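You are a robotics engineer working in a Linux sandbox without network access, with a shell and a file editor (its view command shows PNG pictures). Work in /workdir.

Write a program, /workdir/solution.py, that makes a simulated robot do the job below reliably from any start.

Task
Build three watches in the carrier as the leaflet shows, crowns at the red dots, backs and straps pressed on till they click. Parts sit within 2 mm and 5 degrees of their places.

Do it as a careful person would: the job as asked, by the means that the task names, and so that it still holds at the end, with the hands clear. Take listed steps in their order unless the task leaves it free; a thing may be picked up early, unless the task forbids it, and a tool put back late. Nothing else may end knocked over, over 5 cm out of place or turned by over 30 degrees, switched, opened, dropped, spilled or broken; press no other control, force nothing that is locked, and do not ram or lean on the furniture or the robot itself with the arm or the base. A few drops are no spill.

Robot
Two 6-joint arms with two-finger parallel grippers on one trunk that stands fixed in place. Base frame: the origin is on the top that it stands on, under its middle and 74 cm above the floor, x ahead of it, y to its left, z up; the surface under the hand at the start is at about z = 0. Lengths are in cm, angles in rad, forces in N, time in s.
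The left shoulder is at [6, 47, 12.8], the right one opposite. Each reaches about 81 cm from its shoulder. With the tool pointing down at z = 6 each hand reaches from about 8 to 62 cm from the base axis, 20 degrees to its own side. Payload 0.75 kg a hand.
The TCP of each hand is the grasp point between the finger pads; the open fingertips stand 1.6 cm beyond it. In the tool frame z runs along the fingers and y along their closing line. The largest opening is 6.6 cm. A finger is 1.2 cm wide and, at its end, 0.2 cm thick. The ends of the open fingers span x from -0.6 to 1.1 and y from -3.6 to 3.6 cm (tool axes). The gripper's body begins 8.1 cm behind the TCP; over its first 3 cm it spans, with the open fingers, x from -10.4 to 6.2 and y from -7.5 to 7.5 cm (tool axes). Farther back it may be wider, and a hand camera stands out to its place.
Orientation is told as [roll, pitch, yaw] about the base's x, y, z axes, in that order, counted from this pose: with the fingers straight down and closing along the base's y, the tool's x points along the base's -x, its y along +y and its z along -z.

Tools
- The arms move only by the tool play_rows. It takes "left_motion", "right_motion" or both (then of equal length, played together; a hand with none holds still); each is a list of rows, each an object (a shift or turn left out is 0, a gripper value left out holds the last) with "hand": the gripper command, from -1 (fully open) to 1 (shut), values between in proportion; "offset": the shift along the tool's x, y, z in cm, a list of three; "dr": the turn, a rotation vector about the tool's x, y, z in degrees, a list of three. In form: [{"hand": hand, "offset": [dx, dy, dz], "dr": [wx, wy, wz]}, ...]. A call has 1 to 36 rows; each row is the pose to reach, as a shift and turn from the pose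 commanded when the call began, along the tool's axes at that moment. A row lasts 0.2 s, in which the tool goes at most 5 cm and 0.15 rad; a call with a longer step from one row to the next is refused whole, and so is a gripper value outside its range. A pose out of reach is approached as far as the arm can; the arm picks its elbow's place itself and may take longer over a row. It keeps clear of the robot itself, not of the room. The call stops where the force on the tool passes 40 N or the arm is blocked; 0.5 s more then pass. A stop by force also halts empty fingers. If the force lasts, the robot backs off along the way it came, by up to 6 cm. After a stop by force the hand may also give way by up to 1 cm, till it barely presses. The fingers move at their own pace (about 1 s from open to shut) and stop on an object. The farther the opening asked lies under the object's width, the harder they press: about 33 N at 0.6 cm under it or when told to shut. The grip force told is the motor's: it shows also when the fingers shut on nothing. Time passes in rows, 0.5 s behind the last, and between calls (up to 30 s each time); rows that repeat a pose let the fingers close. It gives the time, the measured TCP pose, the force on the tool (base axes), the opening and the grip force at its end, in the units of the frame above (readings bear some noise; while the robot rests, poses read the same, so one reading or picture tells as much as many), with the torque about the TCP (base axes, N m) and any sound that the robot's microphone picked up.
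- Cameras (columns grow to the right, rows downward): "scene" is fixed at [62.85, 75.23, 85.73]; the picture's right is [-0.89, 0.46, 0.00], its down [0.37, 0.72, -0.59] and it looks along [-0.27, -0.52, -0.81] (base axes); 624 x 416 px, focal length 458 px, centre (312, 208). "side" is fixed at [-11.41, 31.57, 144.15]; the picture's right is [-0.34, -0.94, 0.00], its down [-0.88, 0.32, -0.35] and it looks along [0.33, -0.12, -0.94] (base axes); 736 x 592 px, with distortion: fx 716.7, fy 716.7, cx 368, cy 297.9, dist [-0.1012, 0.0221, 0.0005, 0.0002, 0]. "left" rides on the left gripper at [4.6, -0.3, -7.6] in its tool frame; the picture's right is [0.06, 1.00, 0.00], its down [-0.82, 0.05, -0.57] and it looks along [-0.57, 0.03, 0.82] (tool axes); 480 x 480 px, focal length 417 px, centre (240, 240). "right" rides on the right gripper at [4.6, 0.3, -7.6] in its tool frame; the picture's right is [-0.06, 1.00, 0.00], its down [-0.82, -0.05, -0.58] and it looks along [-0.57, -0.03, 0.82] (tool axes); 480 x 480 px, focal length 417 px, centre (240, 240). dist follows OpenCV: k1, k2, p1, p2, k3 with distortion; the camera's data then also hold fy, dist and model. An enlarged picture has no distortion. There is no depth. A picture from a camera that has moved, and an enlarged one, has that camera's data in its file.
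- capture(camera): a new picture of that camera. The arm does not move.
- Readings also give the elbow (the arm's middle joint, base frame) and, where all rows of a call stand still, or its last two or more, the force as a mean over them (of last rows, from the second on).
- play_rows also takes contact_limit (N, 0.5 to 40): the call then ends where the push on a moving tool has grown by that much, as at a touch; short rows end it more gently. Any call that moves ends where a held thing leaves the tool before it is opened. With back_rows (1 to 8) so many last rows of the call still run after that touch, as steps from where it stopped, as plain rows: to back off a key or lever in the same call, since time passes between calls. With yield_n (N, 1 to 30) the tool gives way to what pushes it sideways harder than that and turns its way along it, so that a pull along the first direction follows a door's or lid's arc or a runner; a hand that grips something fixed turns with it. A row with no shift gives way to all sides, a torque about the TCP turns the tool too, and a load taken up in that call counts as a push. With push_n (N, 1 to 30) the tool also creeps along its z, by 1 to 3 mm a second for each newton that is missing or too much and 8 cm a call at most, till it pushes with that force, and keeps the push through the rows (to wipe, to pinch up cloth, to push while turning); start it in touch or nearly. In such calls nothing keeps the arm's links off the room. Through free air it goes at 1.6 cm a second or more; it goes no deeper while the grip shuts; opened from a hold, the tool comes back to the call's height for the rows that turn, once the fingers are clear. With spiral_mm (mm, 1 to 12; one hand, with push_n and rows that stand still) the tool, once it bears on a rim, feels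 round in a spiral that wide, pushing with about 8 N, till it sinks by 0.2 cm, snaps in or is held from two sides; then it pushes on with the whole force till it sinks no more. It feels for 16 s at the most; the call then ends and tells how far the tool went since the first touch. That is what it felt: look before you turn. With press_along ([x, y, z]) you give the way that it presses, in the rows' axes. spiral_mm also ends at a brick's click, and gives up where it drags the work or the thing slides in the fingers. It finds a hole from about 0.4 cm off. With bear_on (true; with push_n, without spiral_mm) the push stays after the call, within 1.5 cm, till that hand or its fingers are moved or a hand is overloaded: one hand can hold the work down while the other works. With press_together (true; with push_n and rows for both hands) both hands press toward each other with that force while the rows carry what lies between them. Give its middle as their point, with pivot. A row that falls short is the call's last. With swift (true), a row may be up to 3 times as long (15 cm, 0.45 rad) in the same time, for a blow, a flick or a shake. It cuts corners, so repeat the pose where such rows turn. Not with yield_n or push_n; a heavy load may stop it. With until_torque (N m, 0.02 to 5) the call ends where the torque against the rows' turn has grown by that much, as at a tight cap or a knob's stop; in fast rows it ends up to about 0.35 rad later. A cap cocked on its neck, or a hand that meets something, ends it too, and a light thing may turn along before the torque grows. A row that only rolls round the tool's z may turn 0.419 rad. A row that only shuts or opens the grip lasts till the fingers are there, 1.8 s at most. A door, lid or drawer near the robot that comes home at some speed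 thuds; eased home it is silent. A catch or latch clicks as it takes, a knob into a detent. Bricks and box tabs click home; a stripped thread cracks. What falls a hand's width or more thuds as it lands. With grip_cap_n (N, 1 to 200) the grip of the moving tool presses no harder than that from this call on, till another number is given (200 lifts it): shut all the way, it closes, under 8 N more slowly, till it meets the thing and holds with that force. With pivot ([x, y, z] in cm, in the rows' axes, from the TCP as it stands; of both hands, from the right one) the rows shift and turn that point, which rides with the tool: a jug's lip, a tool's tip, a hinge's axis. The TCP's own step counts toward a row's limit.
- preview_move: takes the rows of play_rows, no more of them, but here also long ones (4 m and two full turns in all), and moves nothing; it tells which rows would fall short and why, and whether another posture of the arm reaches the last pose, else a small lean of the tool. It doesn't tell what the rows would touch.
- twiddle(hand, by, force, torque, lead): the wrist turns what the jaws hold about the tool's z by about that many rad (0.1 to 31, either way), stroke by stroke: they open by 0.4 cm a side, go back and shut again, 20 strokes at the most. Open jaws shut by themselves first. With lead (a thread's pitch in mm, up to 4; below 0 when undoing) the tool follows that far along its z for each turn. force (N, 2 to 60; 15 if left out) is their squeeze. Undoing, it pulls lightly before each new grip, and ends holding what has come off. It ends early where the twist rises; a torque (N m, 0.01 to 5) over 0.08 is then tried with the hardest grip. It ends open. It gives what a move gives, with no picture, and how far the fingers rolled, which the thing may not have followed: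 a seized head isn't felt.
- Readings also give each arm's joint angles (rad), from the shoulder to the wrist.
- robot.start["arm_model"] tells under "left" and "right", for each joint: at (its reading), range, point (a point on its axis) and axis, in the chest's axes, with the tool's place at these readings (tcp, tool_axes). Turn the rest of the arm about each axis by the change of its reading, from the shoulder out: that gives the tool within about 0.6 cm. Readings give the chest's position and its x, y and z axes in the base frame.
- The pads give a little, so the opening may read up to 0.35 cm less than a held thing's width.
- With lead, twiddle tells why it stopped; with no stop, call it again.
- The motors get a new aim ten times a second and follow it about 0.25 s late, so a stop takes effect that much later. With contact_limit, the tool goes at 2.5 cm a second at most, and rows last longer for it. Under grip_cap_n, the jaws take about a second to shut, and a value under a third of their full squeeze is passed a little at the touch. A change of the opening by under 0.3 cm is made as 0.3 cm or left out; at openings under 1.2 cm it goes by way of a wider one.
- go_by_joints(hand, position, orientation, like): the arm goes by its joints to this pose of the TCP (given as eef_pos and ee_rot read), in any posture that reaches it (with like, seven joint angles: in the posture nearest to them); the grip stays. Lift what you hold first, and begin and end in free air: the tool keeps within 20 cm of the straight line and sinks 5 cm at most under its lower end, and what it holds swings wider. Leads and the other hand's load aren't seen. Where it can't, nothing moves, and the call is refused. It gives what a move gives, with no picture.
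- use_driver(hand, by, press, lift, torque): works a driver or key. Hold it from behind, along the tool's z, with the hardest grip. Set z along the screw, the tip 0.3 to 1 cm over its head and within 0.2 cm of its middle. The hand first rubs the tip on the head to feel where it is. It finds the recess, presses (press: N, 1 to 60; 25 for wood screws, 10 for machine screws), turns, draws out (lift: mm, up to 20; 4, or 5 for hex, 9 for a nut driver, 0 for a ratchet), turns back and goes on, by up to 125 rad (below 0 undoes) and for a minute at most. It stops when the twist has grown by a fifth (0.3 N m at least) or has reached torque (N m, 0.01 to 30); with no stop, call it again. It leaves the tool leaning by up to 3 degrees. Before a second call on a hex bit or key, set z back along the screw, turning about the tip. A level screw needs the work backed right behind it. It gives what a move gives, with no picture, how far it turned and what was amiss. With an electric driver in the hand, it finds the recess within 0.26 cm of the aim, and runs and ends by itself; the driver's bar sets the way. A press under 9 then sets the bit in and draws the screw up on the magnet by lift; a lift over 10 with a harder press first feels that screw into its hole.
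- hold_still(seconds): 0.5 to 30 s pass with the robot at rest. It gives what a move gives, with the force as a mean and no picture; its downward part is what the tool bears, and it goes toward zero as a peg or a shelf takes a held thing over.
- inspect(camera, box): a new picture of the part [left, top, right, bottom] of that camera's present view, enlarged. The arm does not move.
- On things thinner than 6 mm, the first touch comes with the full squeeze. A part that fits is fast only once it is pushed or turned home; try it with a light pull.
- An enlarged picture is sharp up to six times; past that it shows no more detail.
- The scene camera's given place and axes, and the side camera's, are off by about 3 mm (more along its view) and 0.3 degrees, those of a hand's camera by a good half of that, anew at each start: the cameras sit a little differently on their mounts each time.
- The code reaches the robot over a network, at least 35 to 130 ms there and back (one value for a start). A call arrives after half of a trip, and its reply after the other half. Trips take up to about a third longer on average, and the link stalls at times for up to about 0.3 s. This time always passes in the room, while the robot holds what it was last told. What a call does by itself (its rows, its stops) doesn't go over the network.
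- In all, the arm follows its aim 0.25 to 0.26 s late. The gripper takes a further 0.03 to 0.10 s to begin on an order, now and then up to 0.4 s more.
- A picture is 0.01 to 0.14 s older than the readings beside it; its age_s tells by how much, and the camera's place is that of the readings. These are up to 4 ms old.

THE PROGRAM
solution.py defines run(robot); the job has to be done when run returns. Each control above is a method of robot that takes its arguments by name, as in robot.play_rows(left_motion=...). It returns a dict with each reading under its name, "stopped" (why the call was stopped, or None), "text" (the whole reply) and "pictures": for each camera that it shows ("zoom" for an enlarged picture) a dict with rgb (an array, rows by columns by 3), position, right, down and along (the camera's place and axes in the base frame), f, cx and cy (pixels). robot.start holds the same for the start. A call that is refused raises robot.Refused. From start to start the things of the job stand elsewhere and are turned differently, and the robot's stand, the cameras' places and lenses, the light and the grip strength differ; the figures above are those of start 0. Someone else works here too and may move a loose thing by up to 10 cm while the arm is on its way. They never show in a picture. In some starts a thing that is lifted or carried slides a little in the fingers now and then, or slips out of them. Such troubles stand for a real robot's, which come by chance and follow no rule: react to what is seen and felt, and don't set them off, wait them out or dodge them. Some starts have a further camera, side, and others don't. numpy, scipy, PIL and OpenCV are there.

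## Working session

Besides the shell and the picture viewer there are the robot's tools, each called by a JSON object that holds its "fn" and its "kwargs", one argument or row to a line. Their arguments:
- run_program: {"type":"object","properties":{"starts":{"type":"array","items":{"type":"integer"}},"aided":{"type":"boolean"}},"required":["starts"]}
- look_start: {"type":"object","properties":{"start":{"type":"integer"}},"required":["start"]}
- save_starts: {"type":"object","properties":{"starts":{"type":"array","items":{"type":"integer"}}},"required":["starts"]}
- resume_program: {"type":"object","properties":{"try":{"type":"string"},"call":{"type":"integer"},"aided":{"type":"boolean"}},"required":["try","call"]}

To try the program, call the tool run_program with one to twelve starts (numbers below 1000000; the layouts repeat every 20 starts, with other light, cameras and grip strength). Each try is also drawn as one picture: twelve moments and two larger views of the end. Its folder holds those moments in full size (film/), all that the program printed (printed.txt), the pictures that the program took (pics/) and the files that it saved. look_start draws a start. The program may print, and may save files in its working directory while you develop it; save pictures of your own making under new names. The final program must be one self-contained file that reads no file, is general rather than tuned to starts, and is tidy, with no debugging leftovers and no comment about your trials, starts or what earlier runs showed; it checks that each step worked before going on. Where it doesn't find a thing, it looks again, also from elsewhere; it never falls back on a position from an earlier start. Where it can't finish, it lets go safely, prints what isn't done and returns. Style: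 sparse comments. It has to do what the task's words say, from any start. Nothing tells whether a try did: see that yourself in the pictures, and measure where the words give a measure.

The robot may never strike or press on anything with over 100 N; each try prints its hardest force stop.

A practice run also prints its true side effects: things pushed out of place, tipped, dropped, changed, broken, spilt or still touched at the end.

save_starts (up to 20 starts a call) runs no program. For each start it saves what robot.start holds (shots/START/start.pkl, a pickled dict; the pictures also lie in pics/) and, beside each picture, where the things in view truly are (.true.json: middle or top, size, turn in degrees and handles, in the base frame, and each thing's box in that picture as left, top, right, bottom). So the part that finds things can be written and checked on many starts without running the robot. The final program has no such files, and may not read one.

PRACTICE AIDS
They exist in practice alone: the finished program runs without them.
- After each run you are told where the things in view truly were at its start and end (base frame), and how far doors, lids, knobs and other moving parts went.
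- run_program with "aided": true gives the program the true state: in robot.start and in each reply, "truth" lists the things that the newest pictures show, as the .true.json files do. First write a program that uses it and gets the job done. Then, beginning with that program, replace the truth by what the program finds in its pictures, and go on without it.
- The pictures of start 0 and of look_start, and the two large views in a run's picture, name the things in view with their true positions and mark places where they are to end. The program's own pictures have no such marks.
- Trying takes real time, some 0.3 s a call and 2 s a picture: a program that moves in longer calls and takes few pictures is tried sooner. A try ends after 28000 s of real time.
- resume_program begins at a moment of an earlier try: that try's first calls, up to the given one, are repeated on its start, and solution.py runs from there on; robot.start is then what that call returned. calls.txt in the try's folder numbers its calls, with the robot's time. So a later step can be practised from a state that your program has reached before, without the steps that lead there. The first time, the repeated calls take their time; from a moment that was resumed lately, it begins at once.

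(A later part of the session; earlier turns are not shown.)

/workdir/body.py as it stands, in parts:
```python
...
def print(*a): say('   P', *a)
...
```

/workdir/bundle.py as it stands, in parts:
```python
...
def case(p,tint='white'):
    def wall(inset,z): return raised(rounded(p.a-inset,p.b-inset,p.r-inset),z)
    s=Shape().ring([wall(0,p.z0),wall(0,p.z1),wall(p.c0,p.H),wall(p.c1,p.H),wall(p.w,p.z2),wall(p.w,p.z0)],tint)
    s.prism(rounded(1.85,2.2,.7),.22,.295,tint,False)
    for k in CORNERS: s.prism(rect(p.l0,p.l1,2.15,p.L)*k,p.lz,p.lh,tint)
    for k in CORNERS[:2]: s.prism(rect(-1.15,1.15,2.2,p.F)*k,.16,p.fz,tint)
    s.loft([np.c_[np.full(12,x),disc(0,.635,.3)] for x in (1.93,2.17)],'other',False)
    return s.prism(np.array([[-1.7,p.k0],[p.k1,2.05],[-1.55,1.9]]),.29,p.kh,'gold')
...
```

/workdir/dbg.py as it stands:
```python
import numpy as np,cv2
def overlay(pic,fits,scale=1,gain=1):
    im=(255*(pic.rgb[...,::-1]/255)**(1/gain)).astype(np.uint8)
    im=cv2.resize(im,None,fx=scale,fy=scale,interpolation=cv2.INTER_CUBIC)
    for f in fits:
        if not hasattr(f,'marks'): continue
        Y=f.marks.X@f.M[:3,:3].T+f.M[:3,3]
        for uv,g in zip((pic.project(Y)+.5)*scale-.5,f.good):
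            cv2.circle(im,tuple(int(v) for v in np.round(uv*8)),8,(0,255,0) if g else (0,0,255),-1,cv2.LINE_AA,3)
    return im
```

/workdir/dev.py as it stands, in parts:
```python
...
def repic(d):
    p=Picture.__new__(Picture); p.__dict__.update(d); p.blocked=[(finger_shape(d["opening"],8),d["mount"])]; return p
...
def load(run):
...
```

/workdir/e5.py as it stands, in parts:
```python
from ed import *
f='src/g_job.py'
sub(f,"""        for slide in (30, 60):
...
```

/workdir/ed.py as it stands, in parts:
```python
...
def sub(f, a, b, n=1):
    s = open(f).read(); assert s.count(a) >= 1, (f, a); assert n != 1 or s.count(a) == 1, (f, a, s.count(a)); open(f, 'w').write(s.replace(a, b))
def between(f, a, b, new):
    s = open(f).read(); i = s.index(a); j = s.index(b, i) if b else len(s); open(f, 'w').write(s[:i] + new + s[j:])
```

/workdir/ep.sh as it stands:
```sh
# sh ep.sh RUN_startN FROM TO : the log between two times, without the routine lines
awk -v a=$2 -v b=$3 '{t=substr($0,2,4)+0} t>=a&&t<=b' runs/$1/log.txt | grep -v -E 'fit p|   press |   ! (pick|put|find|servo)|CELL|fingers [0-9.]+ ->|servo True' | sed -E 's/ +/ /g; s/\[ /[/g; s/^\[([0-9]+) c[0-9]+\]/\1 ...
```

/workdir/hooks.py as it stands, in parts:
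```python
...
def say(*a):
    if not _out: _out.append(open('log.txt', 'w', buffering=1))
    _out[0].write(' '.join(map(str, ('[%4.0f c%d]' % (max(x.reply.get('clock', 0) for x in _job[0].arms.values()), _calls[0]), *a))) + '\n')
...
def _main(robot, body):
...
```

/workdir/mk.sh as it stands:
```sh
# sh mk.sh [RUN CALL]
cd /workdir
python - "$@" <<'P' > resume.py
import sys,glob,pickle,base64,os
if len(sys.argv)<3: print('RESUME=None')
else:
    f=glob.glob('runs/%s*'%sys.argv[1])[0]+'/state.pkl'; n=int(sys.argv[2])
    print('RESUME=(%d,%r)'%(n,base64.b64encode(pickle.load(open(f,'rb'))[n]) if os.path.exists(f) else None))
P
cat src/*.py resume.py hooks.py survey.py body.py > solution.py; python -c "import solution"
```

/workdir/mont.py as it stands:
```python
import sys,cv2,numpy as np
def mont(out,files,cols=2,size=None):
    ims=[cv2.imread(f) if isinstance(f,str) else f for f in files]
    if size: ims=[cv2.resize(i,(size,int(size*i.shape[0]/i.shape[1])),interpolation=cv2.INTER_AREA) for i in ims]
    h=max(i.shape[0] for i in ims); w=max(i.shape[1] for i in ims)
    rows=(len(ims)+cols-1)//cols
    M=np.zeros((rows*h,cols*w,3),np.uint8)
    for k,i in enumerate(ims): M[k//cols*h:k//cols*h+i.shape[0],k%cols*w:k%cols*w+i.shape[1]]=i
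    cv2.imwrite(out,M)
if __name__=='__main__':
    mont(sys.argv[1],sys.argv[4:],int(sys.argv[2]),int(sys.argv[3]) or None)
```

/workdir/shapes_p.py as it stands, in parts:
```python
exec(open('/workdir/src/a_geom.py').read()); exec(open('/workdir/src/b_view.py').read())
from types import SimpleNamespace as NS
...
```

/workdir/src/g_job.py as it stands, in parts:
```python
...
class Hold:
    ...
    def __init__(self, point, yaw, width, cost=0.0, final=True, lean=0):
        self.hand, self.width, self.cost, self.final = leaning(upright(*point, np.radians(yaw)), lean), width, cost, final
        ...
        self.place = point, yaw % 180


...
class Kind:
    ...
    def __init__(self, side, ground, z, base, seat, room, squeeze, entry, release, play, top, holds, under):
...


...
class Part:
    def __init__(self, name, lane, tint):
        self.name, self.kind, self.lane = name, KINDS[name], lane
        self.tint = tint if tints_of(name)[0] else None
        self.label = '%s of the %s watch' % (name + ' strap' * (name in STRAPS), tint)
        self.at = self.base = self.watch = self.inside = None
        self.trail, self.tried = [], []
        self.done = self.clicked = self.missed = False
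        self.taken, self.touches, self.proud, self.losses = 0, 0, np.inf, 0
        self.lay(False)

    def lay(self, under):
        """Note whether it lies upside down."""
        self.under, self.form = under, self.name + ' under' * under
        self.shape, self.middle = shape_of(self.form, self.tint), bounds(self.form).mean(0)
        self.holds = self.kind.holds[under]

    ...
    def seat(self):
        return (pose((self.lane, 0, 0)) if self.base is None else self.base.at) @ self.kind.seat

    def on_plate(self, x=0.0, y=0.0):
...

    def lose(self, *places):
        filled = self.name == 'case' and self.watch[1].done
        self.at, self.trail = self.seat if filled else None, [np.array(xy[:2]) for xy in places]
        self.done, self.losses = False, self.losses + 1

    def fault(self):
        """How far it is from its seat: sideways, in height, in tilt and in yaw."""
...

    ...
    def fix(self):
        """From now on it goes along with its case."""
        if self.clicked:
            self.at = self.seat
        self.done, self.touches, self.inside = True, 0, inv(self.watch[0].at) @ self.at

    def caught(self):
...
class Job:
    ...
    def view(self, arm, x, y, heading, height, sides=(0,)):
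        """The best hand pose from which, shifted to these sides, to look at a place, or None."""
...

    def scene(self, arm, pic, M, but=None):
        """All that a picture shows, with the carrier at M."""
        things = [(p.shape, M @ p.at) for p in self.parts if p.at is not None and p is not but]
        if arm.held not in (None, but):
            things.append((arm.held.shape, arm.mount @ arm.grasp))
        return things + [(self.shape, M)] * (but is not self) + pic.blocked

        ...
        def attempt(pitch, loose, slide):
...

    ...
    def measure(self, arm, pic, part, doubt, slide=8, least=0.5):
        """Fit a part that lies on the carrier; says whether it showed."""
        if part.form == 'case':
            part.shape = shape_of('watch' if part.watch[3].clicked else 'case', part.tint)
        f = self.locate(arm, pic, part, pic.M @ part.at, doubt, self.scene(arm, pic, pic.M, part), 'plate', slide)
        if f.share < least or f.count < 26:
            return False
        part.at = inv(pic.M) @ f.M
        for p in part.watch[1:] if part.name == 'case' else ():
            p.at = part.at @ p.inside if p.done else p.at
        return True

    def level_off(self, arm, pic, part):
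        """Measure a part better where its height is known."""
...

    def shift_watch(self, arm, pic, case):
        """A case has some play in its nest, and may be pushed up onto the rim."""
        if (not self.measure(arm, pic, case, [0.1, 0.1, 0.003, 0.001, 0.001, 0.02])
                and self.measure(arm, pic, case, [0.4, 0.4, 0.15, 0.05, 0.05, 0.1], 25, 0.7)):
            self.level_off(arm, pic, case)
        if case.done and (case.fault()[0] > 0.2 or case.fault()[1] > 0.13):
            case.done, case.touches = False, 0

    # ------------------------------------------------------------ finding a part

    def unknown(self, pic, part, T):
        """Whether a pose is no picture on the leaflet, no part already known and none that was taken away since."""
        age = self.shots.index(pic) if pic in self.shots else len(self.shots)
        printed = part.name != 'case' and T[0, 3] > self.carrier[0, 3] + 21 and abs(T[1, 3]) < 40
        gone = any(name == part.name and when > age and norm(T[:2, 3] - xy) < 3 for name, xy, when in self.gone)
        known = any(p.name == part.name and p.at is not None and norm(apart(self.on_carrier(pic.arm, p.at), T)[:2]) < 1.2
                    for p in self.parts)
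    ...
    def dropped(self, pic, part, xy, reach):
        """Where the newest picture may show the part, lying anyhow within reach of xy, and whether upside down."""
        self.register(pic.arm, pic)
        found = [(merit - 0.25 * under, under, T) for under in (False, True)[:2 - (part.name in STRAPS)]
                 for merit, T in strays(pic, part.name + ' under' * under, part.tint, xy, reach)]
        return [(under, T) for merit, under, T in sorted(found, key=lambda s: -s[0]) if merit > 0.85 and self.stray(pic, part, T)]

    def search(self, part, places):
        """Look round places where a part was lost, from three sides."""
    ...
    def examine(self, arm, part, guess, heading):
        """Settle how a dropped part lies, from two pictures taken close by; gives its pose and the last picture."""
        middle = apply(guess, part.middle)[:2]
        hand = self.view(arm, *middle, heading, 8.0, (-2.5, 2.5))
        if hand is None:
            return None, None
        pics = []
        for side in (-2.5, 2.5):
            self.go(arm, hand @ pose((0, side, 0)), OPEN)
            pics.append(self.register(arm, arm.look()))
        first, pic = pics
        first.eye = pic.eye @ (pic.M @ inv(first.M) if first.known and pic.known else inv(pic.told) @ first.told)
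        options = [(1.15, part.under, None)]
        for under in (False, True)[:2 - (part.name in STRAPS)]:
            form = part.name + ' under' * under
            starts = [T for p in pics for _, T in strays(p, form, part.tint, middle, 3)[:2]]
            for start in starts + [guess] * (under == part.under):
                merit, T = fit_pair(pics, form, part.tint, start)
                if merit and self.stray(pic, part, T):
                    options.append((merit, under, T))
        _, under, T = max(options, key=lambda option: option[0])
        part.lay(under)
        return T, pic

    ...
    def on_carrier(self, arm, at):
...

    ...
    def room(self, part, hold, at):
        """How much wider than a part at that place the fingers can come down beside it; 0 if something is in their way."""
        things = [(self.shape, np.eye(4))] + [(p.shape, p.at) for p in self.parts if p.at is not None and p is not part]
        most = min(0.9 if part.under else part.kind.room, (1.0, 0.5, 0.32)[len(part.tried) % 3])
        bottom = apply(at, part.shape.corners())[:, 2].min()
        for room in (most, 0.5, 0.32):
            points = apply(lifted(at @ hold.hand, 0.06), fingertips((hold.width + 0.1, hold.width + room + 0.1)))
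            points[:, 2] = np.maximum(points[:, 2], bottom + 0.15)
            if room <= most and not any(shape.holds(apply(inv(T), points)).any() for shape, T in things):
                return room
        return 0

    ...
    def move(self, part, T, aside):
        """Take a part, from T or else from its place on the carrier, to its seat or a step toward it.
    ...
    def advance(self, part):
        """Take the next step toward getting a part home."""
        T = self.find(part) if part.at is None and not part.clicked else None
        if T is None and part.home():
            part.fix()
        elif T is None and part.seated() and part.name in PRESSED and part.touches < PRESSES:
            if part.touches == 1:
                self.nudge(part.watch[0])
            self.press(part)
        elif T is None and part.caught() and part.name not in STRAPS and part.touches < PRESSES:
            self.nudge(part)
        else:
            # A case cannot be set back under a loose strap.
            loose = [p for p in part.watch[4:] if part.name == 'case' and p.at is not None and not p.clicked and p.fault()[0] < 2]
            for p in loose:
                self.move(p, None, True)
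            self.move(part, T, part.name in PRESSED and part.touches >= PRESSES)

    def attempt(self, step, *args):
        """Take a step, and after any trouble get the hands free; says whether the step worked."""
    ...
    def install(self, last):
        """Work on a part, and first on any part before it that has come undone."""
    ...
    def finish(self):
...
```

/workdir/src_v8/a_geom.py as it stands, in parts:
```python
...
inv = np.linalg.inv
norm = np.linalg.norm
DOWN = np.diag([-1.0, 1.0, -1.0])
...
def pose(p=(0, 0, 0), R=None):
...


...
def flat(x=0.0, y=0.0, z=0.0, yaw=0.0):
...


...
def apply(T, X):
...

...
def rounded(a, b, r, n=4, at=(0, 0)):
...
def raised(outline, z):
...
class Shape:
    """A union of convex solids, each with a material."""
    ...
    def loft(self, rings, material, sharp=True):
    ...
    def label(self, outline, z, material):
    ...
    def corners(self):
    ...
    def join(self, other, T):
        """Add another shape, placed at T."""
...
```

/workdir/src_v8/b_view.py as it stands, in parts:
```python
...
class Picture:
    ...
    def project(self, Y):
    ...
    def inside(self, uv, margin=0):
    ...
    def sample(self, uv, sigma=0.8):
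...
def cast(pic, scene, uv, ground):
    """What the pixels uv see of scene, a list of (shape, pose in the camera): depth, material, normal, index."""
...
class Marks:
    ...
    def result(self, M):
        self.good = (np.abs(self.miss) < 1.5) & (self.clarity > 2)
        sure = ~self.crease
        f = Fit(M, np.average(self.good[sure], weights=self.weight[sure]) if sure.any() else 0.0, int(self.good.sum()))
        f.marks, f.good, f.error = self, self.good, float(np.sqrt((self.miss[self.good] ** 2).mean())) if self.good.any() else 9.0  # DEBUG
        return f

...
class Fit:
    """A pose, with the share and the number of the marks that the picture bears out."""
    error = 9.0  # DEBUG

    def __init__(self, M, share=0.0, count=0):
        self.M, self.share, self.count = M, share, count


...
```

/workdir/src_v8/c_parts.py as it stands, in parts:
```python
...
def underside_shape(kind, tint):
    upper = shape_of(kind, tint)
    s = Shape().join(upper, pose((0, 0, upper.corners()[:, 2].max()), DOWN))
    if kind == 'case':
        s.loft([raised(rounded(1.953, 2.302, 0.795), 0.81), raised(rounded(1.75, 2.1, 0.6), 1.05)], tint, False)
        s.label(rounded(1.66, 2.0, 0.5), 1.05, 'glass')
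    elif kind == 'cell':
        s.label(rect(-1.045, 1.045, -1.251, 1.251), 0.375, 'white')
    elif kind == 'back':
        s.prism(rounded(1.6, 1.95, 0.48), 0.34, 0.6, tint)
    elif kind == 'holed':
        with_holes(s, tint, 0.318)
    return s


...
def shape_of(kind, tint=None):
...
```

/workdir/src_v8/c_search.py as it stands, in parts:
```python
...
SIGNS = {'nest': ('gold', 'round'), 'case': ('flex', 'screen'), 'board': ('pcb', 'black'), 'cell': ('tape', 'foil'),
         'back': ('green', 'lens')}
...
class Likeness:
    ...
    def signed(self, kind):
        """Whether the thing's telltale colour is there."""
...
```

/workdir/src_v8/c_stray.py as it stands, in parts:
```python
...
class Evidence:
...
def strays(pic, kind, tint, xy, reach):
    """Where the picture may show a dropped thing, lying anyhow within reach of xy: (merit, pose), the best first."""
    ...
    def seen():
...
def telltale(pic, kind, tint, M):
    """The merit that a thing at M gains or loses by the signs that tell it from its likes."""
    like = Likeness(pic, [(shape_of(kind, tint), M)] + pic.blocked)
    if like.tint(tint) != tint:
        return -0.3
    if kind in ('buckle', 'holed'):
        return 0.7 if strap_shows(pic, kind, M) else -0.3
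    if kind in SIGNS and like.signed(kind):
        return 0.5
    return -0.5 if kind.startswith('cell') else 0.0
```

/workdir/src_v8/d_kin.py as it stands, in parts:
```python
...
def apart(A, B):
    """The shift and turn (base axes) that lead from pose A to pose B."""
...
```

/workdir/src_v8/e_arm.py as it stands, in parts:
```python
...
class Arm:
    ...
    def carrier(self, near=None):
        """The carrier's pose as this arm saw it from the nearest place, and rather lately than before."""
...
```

```bash
cd /workdir && sed -n 1,145p src/c_search.py; sed -n 1,11p src/c_parts.py; sed -n 62,77p src/c_parts.py; python - <<'E'
import re,glob
for d in sorted(glob.glob('/workdir/runs/05[014]_*')):
    L=open(d+'/log.txt').read().split('\n'); out=[]
    for l in L:
        m=re.search(r'fit p(\d+) watch share (\S+) n (\d+)',l)
        if m and float(m[2])<0.5: out.append('p%s %s/%s'%m.groups())
    if out and '127' not in d: print(d[-12:],' '.join(out))
E
```

```text
# ---------------------------------------------------------------- finding things in a picture

GRAIN = 4.0
SLANT = np.radians(33)
SIGNS = {'nest': ('gold', 'round'), 'case': ('flex', 'screen'), 'board': ('pcb', 'black'), 'cell': ('tape', 'foil'),
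         'back': ('green', 'lens')}


def tints_of(kind):
    return (None,) if kind.startswith(('board', 'cell')) else TINTS


@lru_cache(None)
def bounds(kind):
    corners = shape_of(kind, tints_of(kind)[-1]).corners()
    return np.array([corners.min(0), corners.max(0)])


@lru_cache(None)
def pattern(kind, yaw):
    """The materials that a map of the ground shows round a thing's middle; -1 where it is not."""
    half = int(norm(np.ptp(bounds(kind), axis=0)) / 2 * GRAIN) + 4
    k = np.arange(-2 * half - 0.5, 2 * half + 1) / (2 * GRAIN)
    grid = np.stack(np.meshgrid(k, k, [0.0], indexing='ij'), -1).reshape(-1, 3)
    along = np.array([np.sin(SLANT), 0, -np.cos(SLANT)])
    pic = Picture({'rgb': np.zeros((1, 1, 3)), 'f': 1e3, 'cx': 0, 'cy': 0, 'position': -100 * along,
                   'right': [0, 1, 0], 'down': np.cross(along, [0, 1, 0]), 'along': along})
    M = inv(pic.told) @ flat(yaw=yaw) @ pose(-bounds(kind).mean(0))
    uv = pic.project(apply(inv(pic.told), grid))
    _, material, _, owner = cast(pic, [(shape_of(kind, tints_of(kind)[-1]), M)], uv, 'mat')
    return np.where(owner < 0, -1, material).reshape(len(k), len(k))


def ground_map(pic, z):
    """The picture laid flat at height z, with the hidden parts filled in smoothly, and the map's pose."""
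    height = pic.eye[2, 3] - z
    corner = flat(*pic.eye[:2, 3], z, np.arctan2(pic.eye[1, 2], pic.eye[0, 2])) @ pose((-1, -0.95 * height, 0))
    grid = np.stack(np.meshgrid(np.arange(0, 1.75 * height, 1 / GRAIN), np.arange(0, 1.9 * height, 1 / GRAIN), [0.0],
                                indexing='ij'), -1)[:, :, 0]
    uv = pic.project(apply(inv(pic.eye) @ corner, grid))
    seen = pic.inside(uv) & (cast(pic, pic.blocked, uv.reshape(-1, 2), 'mat')[3] < 0).reshape(uv.shape[:2])
    seen = cv2.erode(seen.astype(np.float32), np.ones((3, 3)))[..., None]
    image = pic.sample(uv, round(float(np.clip(0.3 * pic.f / (1.3 * height * GRAIN), 0.7, 2.5)), 1)) * seen
    fill = cv2.GaussianBlur(image, (0, 0), 6) / (cv2.GaussianBlur(seen, (0, 0), 6)[..., None] + 1e-4)
    return image + fill * (1 - seen), seen[..., 0], corner


def candidates(pic, kind, ground, z, heading, most=7):
    """The tints and poses at which the colours of a thing standing at height z correlate best with the picture."""
    image, seen, corner = ground_map(pic, z + bounds(kind)[:, 2].mean())
    planes = [np.ascontiguousarray(image[..., c]) - 128 for c in range(3)]
    square = sum(p * p for p in planes)
    count = 60 if np.ptp(bounds(kind)[:, 1]) > 8 else 30
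    yaws = [yaw for yaw in np.arange(count) * 2 * np.pi / count
            if heading is None or abs(wrap(yaw + yaw_of(corner) - heading)) < 0.9]
    scores = []
    for yaw in yaws:
        material = pattern(kind, yaw)
        size = (len(material) // 2,) * 2
        weight = cv2.dilate((material >= 0).astype(np.float32), disc_kernel(4))
        weight = cv2.resize(weight, size, interpolation=cv2.INTER_AREA)
        weight /= weight.sum()
        variance = cv2.filter2D(square, -1, weight) - sum(cv2.filter2D(p, -1, weight) ** 2 for p in planes)
        spread = np.sqrt(np.maximum(variance, 0) + 60) / (cv2.filter2D(seen, -1, weight) ** 2 + 1e-3)
        for tint in tints_of(kind):
            colours = np.vstack([COLOURS, PAINT[ground]]).astype(np.float32)
            colours[MATERIALS.index('pink')] = PAINT[tint or 'pink']
            wanted = cv2.resize(colours[material], size, interpolation=cv2.INTER_AREA)
            wanted -= (wanted * weight[..., None]).sum((0, 1))
            wanted *= weight[..., None] / np.sqrt((wanted ** 2 * weight[..., None]).sum())
            scores.append(sum(cv2.filter2D(p, -1, wanted[..., c]) for c, p in enumerate(planes)) / spread)
    scores = np.array(scores)
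    best = scores.max(0)
    peaks = np.argwhere((best == cv2.dilate(best, disc_kernel(6))) & (best > 0.3))
    for i, j in sorted(peaks, key=lambda at: -best[at[0], at[1]])[:most]:
        yaw, tint = divmod(scores[:, i, j].argmax(), len(tints_of(kind)))
        yield tints_of(kind)[tint], corner @ flat(i / GRAIN, j / GRAIN, 0, yaws[yaw])


def disc_kernel(r):
    return cv2.getStructuringElement(cv2.MORPH_ELLIPSE, (2 * r + 1, 2 * r + 1))


class Likeness:
    """Compares the picture with scene[0]: the part of it in view, the median colour on each material and round it,
    and how much of the picture's variance these colours explain."""

    def __init__(self, pic, scene):
        shape, M = scene[0]
        Y = apply(M, shape.corners())
        box, margin = pic.project(Y), 0.6 * pic.f / max(Y[:, 2].mean(), 5)
        low, high = np.clip([box.min(0) - margin, box.max(0) + margin], -pic.size, 2 * pic.size)
        pitch = max(0.7, np.sqrt(np.prod(high - low) / 6000))
        uv = np.stack(np.meshgrid(*(np.arange(a, b + pitch, pitch) for a, b in zip(low, high))), -1)
        _, material, _, owner = cast(pic, scene[:1], uv.reshape(-1, 2), 'mat')
        material, own = material.reshape(uv.shape[:2]), owner.reshape(uv.shape[:2]) == 0
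        clear = (cast(pic, scene, uv.reshape(-1, 2), 'mat')[3] <= 0).reshape(own.shape) & pic.inside(uv)
        near = (cv2.dilate(own.astype(np.uint8), disc_kernel(int(margin / pitch) + 1)) > 0) & clear
        self.shown = (own & clear).sum() / max(own.sum(), 1)
        rgb = pic.sample(uv)
        parts = {name: near & own & (material == k) for k, name in enumerate(MATERIALS)}
        parts['round'] = near & ~own
        self.colours = {name: np.median(rgb[at], 0) for name, at in parts.items() if at.sum() > 3}
        self.rosy = {name: np.percentile(rgb[parts[name]] @ [0.5, -1, 0.5], 90) for name in self.colours}
        self.match = 0.0
        if len(self.colours) > 1:
            drawn = rgb.copy()
            for name, colour in self.colours.items():
                drawn[parts[name]] = colour
            drawn = cv2.GaussianBlur(drawn, (0, 0), 1.0 / pitch)
            self.match = 1 - ((drawn - rgb)[near] ** 2).sum() / (rgb[near].var(0).sum() * near.sum() + 1)

    def tint(self, name):
        if name not in self.colours or 'round' not in self.colours:
            return None
        if self.rosy[name] > 9:
            return 'pink'
        return 'white' if self.colours[name].sum() > 1.15 * self.colours['round'].sum() else 'black'

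    def signed(self, kind):
        """Whether the thing's telltale colour is there."""
        a, b = SIGNS[kind]
        if a not in self.colours or b not in self.colours:
            return False
        seen, wanted = self.colours[a] - self.colours[b], np.subtract(PAINT[a], PAINT.get(b, 0))
        seen, wanted = seen - seen.mean(), unit(wanted - wanted.mean())
        return seen @ wanted > max(14, 0.8 * norm(seen))


def strap_shows(pic, kind, M):
    """Whether a strap at M has the row of holes, or else the plain band and the three bars of the buckle."""
    def light(xs, ys):
        return pic.sample(pic.project(apply(M, np.stack(np.meshgrid(xs, ys, [0.55], indexing='ij'), -1)[:, :, 0]))).mean(-1)

    left, middle, right = light([-0.6, 0, 0.6], np.arange(5.4, 10.6, 0.1) if kind == 'holed' else np.arange(-5.5, -0.8, 0.1))
    holes = np.percentile(np.abs(middle - (left + right) / 2), 90)
    if kind == 'holed':
        return holes > 20
    bars = [np.ptp(light(x + np.linspace(-0.3, 0.3, 13), np.linspace(-8.7, -8.1, 5)), axis=0) for x in (-1.2, 0, 1.2)]
    return holes < 7 and np.percentile(bars, 25) > 12


def miscount(pic, scene):


# ---------------------------------------------------------------- the things (own axes: x to the crown, z up)

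TINTS = ('black', 'white', 'pink')
LANES = (-8.0, 0.0, 8.0)
CORNERS = ((1, 1), (1, -1), (-1, 1), (-1, -1))
PLATE = -0.37
FAR_EDGE = 14.8


    s = Shape().prism(top, 0.03, 0.35, 'mirror', False).label(top, 0.35, 'foil')
    return s.label(rect(-0.966, 0.966, 0.79, 1.184), 0.4, 'tape')


def back_shape(tint):
    s = Shape().prism(rounded(1.9, 2.25, 0.745), 0.256, 0.385, tint)
    s.loft([raised(disc(0, 0, 1.245, 24), 0.385), raised(disc(0, 0, 1.146, 24), 0.6)], 'lens')
    for k in (-0.4, 0.4):
        s.label(rect(-0.114, 0.114, -0.114, 0.114) + [k, 0], 0.6, 'green')
        s.label(rect(-0.114, 0.114, -0.114, 0.114) + [0, k], 0.6, 'diode')
    return s


def watch_shape(tint):
    return case_shape(tint).join(back_shape(tint), pose((0, 0, 0.78)))

050_start100 p237 0.00/0 p237 0.00/0 p310 0.00/0 p310 0.00/0
050_start101 p326 0.48/35 p447 0.43/12 p449 0.43/12 p469 0.48/14
050_start102 p260 0.00/0 p260 0.00/0 p317 0.00/0 p317 0.00/0 p328 0.49/40
050_start103 p467 0.49/15 p506 0.40/10
050_start104 p420 0.45/13 p420 0.41/11 p435 0.49/23 p470 0.10/6 p470 0.07/7 p524 0.05/2 p524 0.08/2 p600 0.07/5 p600 0.07/7 p642 0.03/1 p642 0.18/5 p684 0.46/11
050_start105 p284 0.44/16 p284 0.31/16 p296 0.49/15
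050_start106 p264 0.00/0 p264 0.00/0 p272 0.30/14 p303 0.42/57 p303 0.33/35 p303 0.38/46 p311 0.36/35 p311 0.46/35 p311 0.43/54 p312 0.49/40 p312 0.37/32 p312 0.44/32 p312 0.35/35 p313 0.40/36 p313 0.49/37 p315 0.33/35 p315 0.36/37 p315 0.45/32 p315 0.30/28 p316 0.30/32 p316 0.32/30 p316 0.44/32 p316 0.35/34 p356 0.27/31 p356 0.32/41 p356 0.30/26 p356 0.28/36 p358 0.44/60 p358 0.42/53 p358 0.48/60 p365 0.30/36 p365 0.43/54 p365 0.42/31 p365 0.44/56 p367 0.37/35 p367 0.47/38 p367 0.39/25 p367 0.48/62 p384 0.42/51 p384 0.47/48 p384 0.49/43 p384 0.47/42 p393 0.35/42 p393 0.37/37 p393 0.48/37 p393 0.44/54 p403 0.29/31 p403 0.46/36 p403 0.47/60 p462 0.00/0 p462 0.00/0 p488 0.48/12 p491 0.44/11
050_start107 p244 0.00/0 p244 0.00/0 p271 0.44/21 p271 0.49/22 p281 0.40/19 p309 0.49/22 p330 0.41/19 p330 0.48/14 p540 0.00/0 p540 0.00/0
050_start108 p465 0.35/26
050_start109 p236 0.00/0 p236 0.00/0 p293 0.00/0 p293 0.00/0
051_start110 p260 0.00/0 p260 0.00/0 p305 0.00/0 p305 0.47/4 p317 0.46/19
051_start111 p285 0.00/0 p285 0.00/0
051_start112 p231 0.00/0 p231 0.00/0
051_start113 p317 0.40/31
051_start114 p207 0.00/0 p207 0.00/0 p253 0.00/0
051_start116 p250 0.00/0 p250 0.00/0 p292 0.00/0 p292 0.00/0 p324 0.47/18 p331 0.45/19 p334 0.21/10 p356 0.20/13 p476 0.29/6 p476 0.41/9 p477 0.41/11 p477 0.42/10 p480 0.03/2 p480 0.24/7 p494 0.18/5 p494 0.18/5 p502 0.46/12 p529 0.39/17 p529 0.39/13 p789 0.20/7 p789 0.18/4 p828 0.46/24 p828 0.40/18 p832 0.36/11 p857 0.08/4 p857 0.13/5 p893 0.12/5 p893 0.44/11 p896 0.20/6 p896 0.32/13 p906 0.27/8
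051_start117 p252 0.00/0 p252 0.00/0 p296 0.00/0 p296 0.00/0 p306 0.49/16 p321 0.49/14
051_start118 p246 0.00/0 p246 0.00/0 p294 0.00/0 p294 0.00/0
051_start119 p261 0.00/0 p261 0.00/0
054_start120 p223 0.00/0 p223 0.00/0 p274 0.00/0 p274 0.00/0
054_start122 p244 0.00/0 p244 0.00/0 p285 0.00/0 p285 0.00/0 p297 0.48/12 p314 0.47/12
054_start123 p307 0.24/17
054_start124 p311 0.46/18
054_start125 p238 0.00/0 p238 0.00/0 p278 0.00/0 p278 0.00/0 p350 0.43/12
054_start126 p271 0.00/0 p271 0.00/0 p281 0.42/12 p320 0.00/0 p320 0.00/0 p347 0.48/16 p347 0.47/15 p350 0.48/15 p350 0.40/12
054_start128 p279 0.19/13
054_start129 p254 0.00/0 p254 0.00/0 p324 0.49/14
```

```bash
cd /workdir && cat > q3.py <<'E'
from dev import *
S=[]
for run in sorted(glob.glob('runs/05[14]_*')):
    pics,L=load(run[5:]); seen=set()
    for e in L:
        if e['name']=='watch' and e['share']>0.8 and (e['n']) not in seen:
            seen.add(e['n']); d=pics[e['n']]; S.append((run[5:],d,e['M'],e['tint']))
pickle.dump(S,open('crown.pkl','wb')); print(len(S))
E
python q3.py; cat > q4.py <<'E'
from dev import *
S=pickle.load(open('crown.pkl','rb'))
def crown(pic,M):
    X=np.stack(np.meshgrid([2.08,2.12,2.16],np.linspace(-0.2,0.2,5),[0.75,0.85],indexing='ij'),-1).reshape(-1,3)
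    a,m,b=(pic.sample(pic.project(apply(M,X+[0,y,0]))) for y in (-0.6,0,0.6))
    return np.minimum(norm(m-a,axis=1),norm(m-b,axis=1)).mean()
R=[];ims=[]
for run,d,M,t in S:
    p=repic(d); P=apply(M,np.array([[s*2.1,y,0.8] for s in (-1,1) for y in (-0.8,0,0.8)])); uv=p.project(P)
    eye=inv(M)[:3,3]
    if not p.inside(uv).all() or (cast(p,p.blocked,uv,'mat')[3]>=0).any(): continue
    R.append((crown(p,M),crown(p,M@flat(yaw=np.pi)),*eye))
R=np.array(R); print(len(R))
for name,k in (('alongY',np.abs(R[:,2])<2.2),('side',np.abs(R[:,2])>=2.2)):
    r=R[k]; print(name,len(r),'wrong',(r[:,0]<r[:,1]).sum(),np.percentile(r[:,0],[0,5,50]).round(),np.percentile(r[:,1],[50,95,100]).round(), np.percentile(r[:,0]/r[:,1],[0,5,50]).round(1))
E
python q4.py
```

```text
268
188
alongY 107 wrong 0 [ 78.  86. 123.] [10. 27. 55.] [ 1.6  3.6 11.7]
side 81 wrong 0 [  5.  50. 130.] [ 5. 13. 18.] [ 1.7  7.2 26.9]
```

```bash
cd /workdir && cat > e6.py <<'E'
from ed import *
f='src/c_parts.py'
sub(f,"""    s = Shape().join(upper, pose((0, 0, upper.corners()[:, 2].max()), DOWN))
    if kind == 'case':
        s.loft([raised(rounded(1.953, 2.302, 0.795), 0.81), raised(rounded(1.75, 2.1, 0.6), 1.05)], tint, False)
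        s.label(rounded(1.66, 2.0, 0.5), 1.05, 'glass')
""","""    top = upper.corners()[:, 2].max()
    s = Shape().join(upper, pose((0, 0, top), DOWN))
    if kind in ('case', 'watch'):
        s.loft([raised(rounded(1.953, 2.302, 0.795), top - 0.24), raised(rounded(1.75, 2.1, 0.6), top)], tint, False)
        s.label(rounded(1.66, 2.0, 0.5), top, 'glass')
""")
f='src/b_view.py'
sub(f,'''    """A pose, with the share and the number of the marks that the picture bears out."""''','''    """A pose, with the share and the number of the marks that the picture bears out, and the number in view."""''')
sub(f,"""    def __init__(self, M, share=0.0, count=0):
        self.M, self.share, self.count = M, share, count
""","""    def __init__(self, M, share=0.0, count=0, total=0):
        self.M, self.share, self.count, self.total = M, share, count, total
""")
sub(f,"""        f = Fit(M, np.average(self.good[sure], weights=self.weight[sure]) if sure.any() else 0.0, int(self.good.sum()))
""","""        share = np.average(self.good[sure], weights=self.weight[sure]) if sure.any() else 0.0
        f = Fit(M, share, int(self.good.sum()), len(self.good))
""")
f='src/c_search.py'
sub(f,"""def miscount(pic, scene):""",'''def crown_shows(pic, M):
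    """How much the place of the crown, on a watch at M, differs in colour from the places beside it."""
    X = np.stack(np.meshgrid([2.08, 2.12, 2.16], np.linspace(-0.2, 0.2, 5), [0.75, 0.85]), -1).reshape(-1, 3)
    left, middle, right = (pic.sample(pic.project(apply(M, X + [0, y, 0]))) for y in (-0.6, 0, 0.6))
    return np.minimum(norm(middle - left, axis=1), norm(middle - right, axis=1)).mean()


def miscount(pic, scene):''')
f='src/c_stray.py'
sub(f,"""    if kind in SIGNS and like.signed(kind):""","""    if kind == 'watch':
        return np.clip((crown_shows(pic, M) - crown_shows(pic, M @ flat(yaw=np.pi))) / 100, -0.5, 0.5)
    if kind in SIGNS and like.signed(kind):""")
f='src/g_job.py'
sub(f,"""        self.done = self.clicked = self.missed = False
""","""        self.done = self.clicked = self.missed = self.closed = self.absent = False
""")
sub(f,'''    def lay(self, under):
        """Note whether it lies upside down."""
        self.under, self.form = under, self.name + ' under' * under
''','''    def looks(self, under):
        return ('watch' if self.closed else self.name) + ' under' * under

    def lay(self, under):
        """Note whether it lies upside down."""
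        self.under, self.form = under, self.looks(under)
''')
sub(f,"""        return (pose((self.lane, 0, 0)) if self.base is None else self.base.at) @ self.kind.seat
""","""        if self.base is None:
            return pose((self.lane, 0, 0)) @ self.kind.seat
        return (self.base.seat if self.base.at is None else self.base.at) @ self.kind.seat
""")
sub(f,"""        filled = self.name == 'case' and self.watch[1].done
""","""        filled = self.form == 'case' and self.watch[1].done
""")
sub(f,"""        if self.clicked:
            self.at = self.seat
        self.done, self.touches, self.inside = True, 0, inv(self.watch[0].at) @ self.at
""","""        case = self.watch[0]
        if self.clicked:
            self.at, case.closed = self.seat, True
            case.lay(False)
        self.done, self.touches, self.inside = True, 0, inv(case.at) @ self.at
""")
sub(f,'''    def scene(self, arm, pic, M, but=None):
        """All that a picture shows, with the carrier at M."""
        things = [(p.shape, M @ p.at) for p in self.parts if p.at is not None and p is not but]
''','''    def lying(self, but):
        """The shapes and poses of the parts on the carrier."""
        return [(p.shape, p.watch[0].at @ p.inside if p.done else p.at) for p in self.parts
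                if p is not but and (p.watch[0] if p.done else p).at is not None]

    def scene(self, arm, pic, M, but=None):
        """All that a picture shows, with the carrier at M."""
        things = [(shape, M @ at) for shape, at in self.lying(but)]
''')
sub(f,"""        if part.form == 'case':
            part.shape = shape_of('watch' if part.watch[3].clicked else 'case', part.tint)
""","")
sub(f,"""        if f.share < least or f.count < 26:
""","""        part.absent = f.total > 40 and f.share < 0.3
        if f.share < least or f.count < 26:
""")
between(f,"    def shift_watch(","    # ------------------------------------------------------------ finding a part",'''    def shift_watch(self, arm, pic, case):
        """A case has some play in its nest; it may be pushed up onto the rim, or be knocked out."""
        if case.at is None:
            return
        if not self.measure(arm, pic, case, [0.1, 0.1, 0.003, 0.001, 0.001, 0.02]):
            if self.measure(arm, pic, case, [0.4, 0.4, 0.15, 0.05, 0.05, 0.1], 25, 0.7):
                self.level_off(arm, pic, case)
            elif case.closed and case.absent:
                case.lose(self.on_carrier(arm, case.at)[:, 3])
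        if case.done and (case.fault()[0] > 0.2 or case.fault()[1] > 0.13):
            case.done, case.touches = False, 0

''')
sub(f,"strays(pic, part.name + ' under' * under, part.tint, xy, reach)","strays(pic, part.looks(under), part.tint, xy, reach)")
sub(f,"""            form = part.name + ' under' * under
            starts = [T for p in pics for _, T in strays(p, form, part.tint, middle, 3)[:2]]
            for start in starts + [guess] * (under == part.under):
""","""            form = part.looks(under)
            starts = [T for p in pics for _, T in strays(p, form, part.tint, middle, 3)[:2]] + [guess] * (under == part.under)
            for start in starts + [T @ flat(yaw=np.pi) for T in starts if form == 'watch']:
""")
sub(f,"""        things = [(self.shape, np.eye(4))] + [(p.shape, p.at) for p in self.parts if p.at is not None and p is not part]
""","""        things = [(self.shape, np.eye(4))] + self.lying(part)
""")
sub(f,"""            loose = [p for p in part.watch[4:] if part.name == 'case' and p.at is not None and not p.clicked and p.fault()[0] < 2]
            for p in loose:
                self.move(p, None, True)
""","""            for p in part.watch[4:] if part.name == 'case' else ():
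                if p.at is not None and not p.clicked and norm(apart(p.at, part.seat @ p.kind.seat)[:2]) < 2:
                    self.move(p, None, True)
""")
E
python e6.py && sh fin.sh && python lint.py; grep -n "'case'" src/g_job.py | cut -c1-150
```

```text
undefined set()
unused {'_'} {'run', '__init__'} set()
attrs {('split', 492), ('startswith', 887), ('endswith', 491), ('startswith', 870), ('startswith', 506)}
long []
43:    'case': Kind('left', 'mat', 0.0, None, (0, 0, 0.035), 1.0, 10, 0.36, (-0.1, 0.15), 0.15, (0, 0, 0.3),
47:    'board': Kind('left', 'tray', 1.3, 'case', (0, 0, 0.325), 0.45, 8, 0.75, (0.45, 0.78), 0.15, (0, -0.2, 0.12),
53:    'back': Kind('right', 'tray', 1.3, 'case', (0, 0, 0.78), 0.9, 8, 0.3, (0.0, 0.3), 0.12, (0, 0, 0.6),
56:    'buckle': Kind('right', 'tray', 1.0, 'case', (0, -2.35, 0.325), 1.0, 10, 0.63, (0.0, 0.4), 0.15, (0, -0.35, 0.6),
58:    'holed': Kind('right', 'tray', 1.0, 'case', (0, 2.35, 0.325), 1.0, 10, 0.63, (0.0, 0.4), 0.15, (0, 0.35, 0.6),
64:SPARE = {'case': (-8.6, 8.6), 'board': (-9.6, -6.5, 8.6), 'cell': (-10, -6.5, 8.6), 'back': (-9.4, -6.5, 8.6),
115:        filled = self.form == 'case' and self.watch[1].done
369:        for p in part.watch[1:] if part.name == 'case' else ():
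399:        printed = part.name != 'case' and T[0, 3] > self.carrier[0, 3] + 21 and abs(T[1, 3]) < 40
408:            heading = None if part.name == 'case' else yaw_of(self.carrier)
964:            for p in part.watch[4:] if part.name == 'case' else ():
```

```bash
cd /workdir && sed -i 's/\[n\]) if os.path.exists/[int(sys.argv[-1])]) if os.path.exists/' mk.sh && grep -n "put \[" runs/054_start127/log.txt | sed -n 5,9p; cat > body.py <<'E'
VERBOSE=True; SHOTS=60; TRUTH=True
def print(*a): say('   P', *a); sys.stdout.write(' '.join(map(str, a))[:110] + '\n')
def body(job):
    arm = job.arms['left']; arm.sent = job.arms['right'].sent = None; arm.parked = job.arms['right'].parked = False
    p = [p for p in job.parts if p.tint == 'white' and p.name == 'buckle'][0]
    p.at, p.taken = p.on_plate(-4, -3.3), 2
    try:
        job.attempt(job.inspect, arm, p, 1.0, True)
        job.install(p)
    finally: job.finish()
def run(robot): _main(robot, body)
E
sh mk.sh 054_start127 710 651
```

```text
750:[1036 c737]  put [-4.  -3.3]
788:[1068 c764]  put [-4.  -3.3]
829:[1100 c791]  put [-4.  -3.3]
867:[1133 c818]  put [-4.  -3.3]
905:[1165 c845]  put [ 4.  -3.3]
```

{"fn": "resume_program", "kwargs": {
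  "try": "054_start127",
  "call": 710,
  "aided": true
}}

```text
start 127: the program ran to its end; ended at 1604 s after 205 calls; force stops 0; side effects: none; picture: runs/057_start127/film.png
truly, at the start (base frame, cm): black watch case middle [9.7, 30.1, 0.5], turned -82.0 degrees; framed main board middle [39.5, 51.6, 1.5], turned -90.0 degrees; silver watch cell middle [31.9, 51.6, 1.5], turned -90.0 degrees; white watch case middle [19.8, 38.5, 0.5], turned -42.0 degrees; framed main board middle [39.5, 44.1, 1.5], turned -90.0 degrees; silver watch cell middle [31.9, 44.1, 1.5], turned -90.0 degrees; pink watch case middle [56.1, 32.2, 0.5], turned -54.0 degrees; framed main board middle [39.5, 36.6, 1.5], turned -90.0 degrees; silver watch cell middle [31.9, 36.6, 1.5], turned -90.0 degrees; black back cover middle [21.3, -27.1, 1.6], turned -95.0 degrees; black buckle strap middle [33.5, -27.6, 1.4], turned -95.0 degrees; black holed strap middle [34.5, -32.3, 1.3], turned -95.0 degrees; white back cover middle [22.6, -12.2, 1.6], turned -95.0 degrees; white buckle strap middle [35.2, -9.3, 1.4], turned -95.0 degrees; white holed strap middle [36.1, -14.0, 1.3], turned -95.0 degrees; pink back cover middle [22.0, -19.7, 1.6], turned -95.0 degrees
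truly, at the end (base frame, cm): black watch case middle [25.0, 17.9, 1.9], turned -90.0 degrees; white watch case middle [27.2, 9.3, 2.4], turned -97.0 degrees; pink watch case middle [25.0, 1.9, 1.9], turned -90.0 degrees; black back cover middle [25.0, 18.1, 2.6], turned -90.0 degrees; black buckle strap middle [18.1, 18.0, 2.2], turned -90.0 degrees; black holed strap middle [34.5, -32.3, 1.3], turned -95.0 degrees; white back cover middle [27.2, 9.4, 1.8], turned -97.0 degrees; white buckle strap middle [17.0, 14.0, 1.3], turned -90.0 degrees; white holed strap middle [36.1, -14.0, 1.3], turned -95.0 degrees; pink back cover middle [25.0, 2.0, 2.6], turned -90.0 degrees; pink buckle strap middle [18.1, 2.0, 2.2], turned -90.0 degrees; pink holed strap middle [35.3, -23.2, 1.3], turned -95.0 degrees; board rest middle [35.7, 44.1, 0.7], turned -90.0 degrees; strap rest middle [30.4, -20.4, 0.7], turned -95.0 degrees
the case of the white watch is not where it was put
the case of the white watch is not where it was put
the case of the white watch is not where it was put
the case of the white watch is not where it was put
the case of the white watch is not where it was put
the case of the white watch is not where it was put
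the case of the white watch is not where it was put
the case of the white watch is not where it was put
the case of the white watch is not where it was put
the case of the white watch is not where it was put
the case of the white watch is not where it was put
the case of the white watch is not where it was put
the case of the white watch is not where it was put
the case of the white watch is not where it was put
the case of the white watch is not where it was put
the case of the white watch is not where it was put
not done: case of the white watch, buckle strap of the white watch, holed strap of the pink watch, holed strap
real 666.5093145370483
```

```bash
cd /workdir && W=150 sh ep.sh 057_start127 0 3000 | head -60
```

```text
1010 seen p1 buckle [-3.94 -0.95 -0.87] [0.2 0.1 -0.4] away
1014 strays p2 watch known [24.8 9.6] 1.07 [26.85 8.75 2.32 -95.3 ] t18
1014 strays p2 watch under known [24.8 9.6] 1.57 [27.08 8.93 1.72 -94.43] t24
1021 strays p3 watch known [27.1 8.9] 0.76 [27.91 8.71 1.3 -90.39] t12
1021 strays p4 watch known [27.1 8.9] 0.82 [27.89 8.77 1.4 -95.91] t14
1021 pair p4 watch 1.27 [27.2 8.84 2.39 -95.59] t8
1021 strays p3 watch under known [27.1 8.9] 1.36 [27.16 9.16 1.02 84.96] t2
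1021 strays p4 watch under known [27.1 8.9] 1.42 [27.3 8.68 1.16 85.17] t22
1021 pair p4 watch under 1.34 [26.93 8.88 1.68 84.69] t7
1021 pair p4 watch under 1.52 [27.13 8.84 1.6 86.93] t26
1021 pair p4 watch under 1.46 [27.1 9.04 1.73 -93.02] t26
1021 EXAMINED p4 watch under [27.13 8.84 1.6 86.93] t26
1021 FOUND case white [0.54 2.56 -0.35 176.74] p4
1038 P the case white is not where it was put
1047 strays p6 watch known [27.1 8.8] 1.02 [26.87 8.67 2.39 -95.85] t4
1047 strays p6 watch under known [27.1 8.8] 1.58 [26.92 8.67 2.09 83.96] t18
1061 strays p7 watch known [26.9 8.7] 0.86 [26.53 8.96 1.56 81.73] t7
1061 strays p8 watch known [26.9 8.7] 
1061 pair p8 watch 1.42 [26.52 8.96 2.46 -96.39] t8
1061 strays p7 watch under known [26.9 8.7] 1.52 [26.44 8.77 1.46 82.66] t23
1061 strays p8 watch under known [26.9 8.7] 1.54 [26.5 9.02 1.65 84.66] t9
1061 pair p8 watch under 1.49 [26.52 8.99 1.76 84.57] t16
1061 pair p8 watch under 1.47 [26.56 8.96 2.01 83.11] t3
1061 pair p8 watch under 1.44 [26.61 8.97 2.02 83.24] t13
1061 EXAMINED p8 watch under [26.52 8.99 1.76 84.57] t16
1061 FOUND case white [0.75 1.87 -0.29 175.04] p8
1072 P the case white is not where it was put
1081 strays p10 watch known [26.5 9. ] 1.01 [26.82 8.83 2.33 -95.57] t10
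1081 strays p10 watch under known [26.5 9. ] 1.40 [26.94 9.01 2.07 -96.37] t4
1089 strays p11 watch known [26.9 9. ] 
1089 strays p12 watch known [26.9 9. ] 
1089 strays p11 watch under known [26.9 9. ] 1.24 [26.97 8.95 1.53 84.86] t6
1089 strays p12 watch under known [26.9 9. ] 1.38 [27.29 8.67 1.1 85.72] t17
1089 pair p12 watch under 1.35 [26.86 8.85 1.85 84.93] t9
1089 pair p12 watch under 1.60 [27.17 8.82 1.49 87.08] t26
1089 pair p12 watch under 1.38 [27.02 9.05 2. -95.55] t4
1089 EXAMINED p12 watch under [27.17 8.82 1.49 87.08] t26
1089 FOUND case white [0.54 2.6 -0.43 176.89] p12
1101 P the case white is not where it was put
1111 strays p14 watch known [27.2 8.8] 1.06 [26.89 8.62 2.37 -95.24] t19
1111 strays p14 watch under known [27.2 8.8] 1.59 [26.94 8.66 2.09 84.12] t18
1126 strays p15 watch known [26.9 8.7] 0.91 [26.61 9.22 2.03 84.49] t17; 0.74 [25.58 9.09 1.61 84.61] t22
1126 strays p16 watch known [26.9 8.7] 0.85 [26.6 9.21 1.89 83.68] t10
1126 pair p16 watch 0.90 [26.61 9.22 2.37 84.49] t20
1126 pair p16 watch 1.02 [26.59 9.01 2.41 -95.48] t20
1126 pair p16 watch 0.81 [25.74 9.1 2.17 -94.53] t27
1126 pair p16 watch 1.42 [26.57 9. 2.12 -96.03] t9
1126 strays p15 watch under known [26.9 8.7] 1.49 [26.44 8.76 1.45 82.64] t24
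1126 strays p16 watch under known [26.9 8.7] 1.36 [26.44 8.95 1.48 83.07] t12
1126 pair p16 watch under 1.45 [26.48 8.99 1.57 85.79] t20
1126 pair p16 watch under 1.41 [26.45 8.97 1.51 83.57] t13
1126 pair p16 watch under 1.42 [26.59 8.95 1.95 83.4 ] t12
1126 EXAMINED p16 watch under [26.48 8.99 1.57 85.79] t20
1126 FOUND case white [0.76 1.74 -0.46 176.23] p16
1139 P the case white is not where it was put
1151 strays p18 watch known [26.5 9. ] 1.03 [26.89 8.78 2.33 -95.65] t12
1151 strays p18 watch under known [26.5 9. ] 1.44 [27.01 8.98 2.13 -95.81] t3
1164 strays p19 watch known [27. 9.] 0.78 [26.56 8.91 1.36 81.38] t9
1164 strays p20 watch known [27. 9.] 
1164 pair p20 watch 1.47 [26.52 9.01 2.37 -96.35] t5
```

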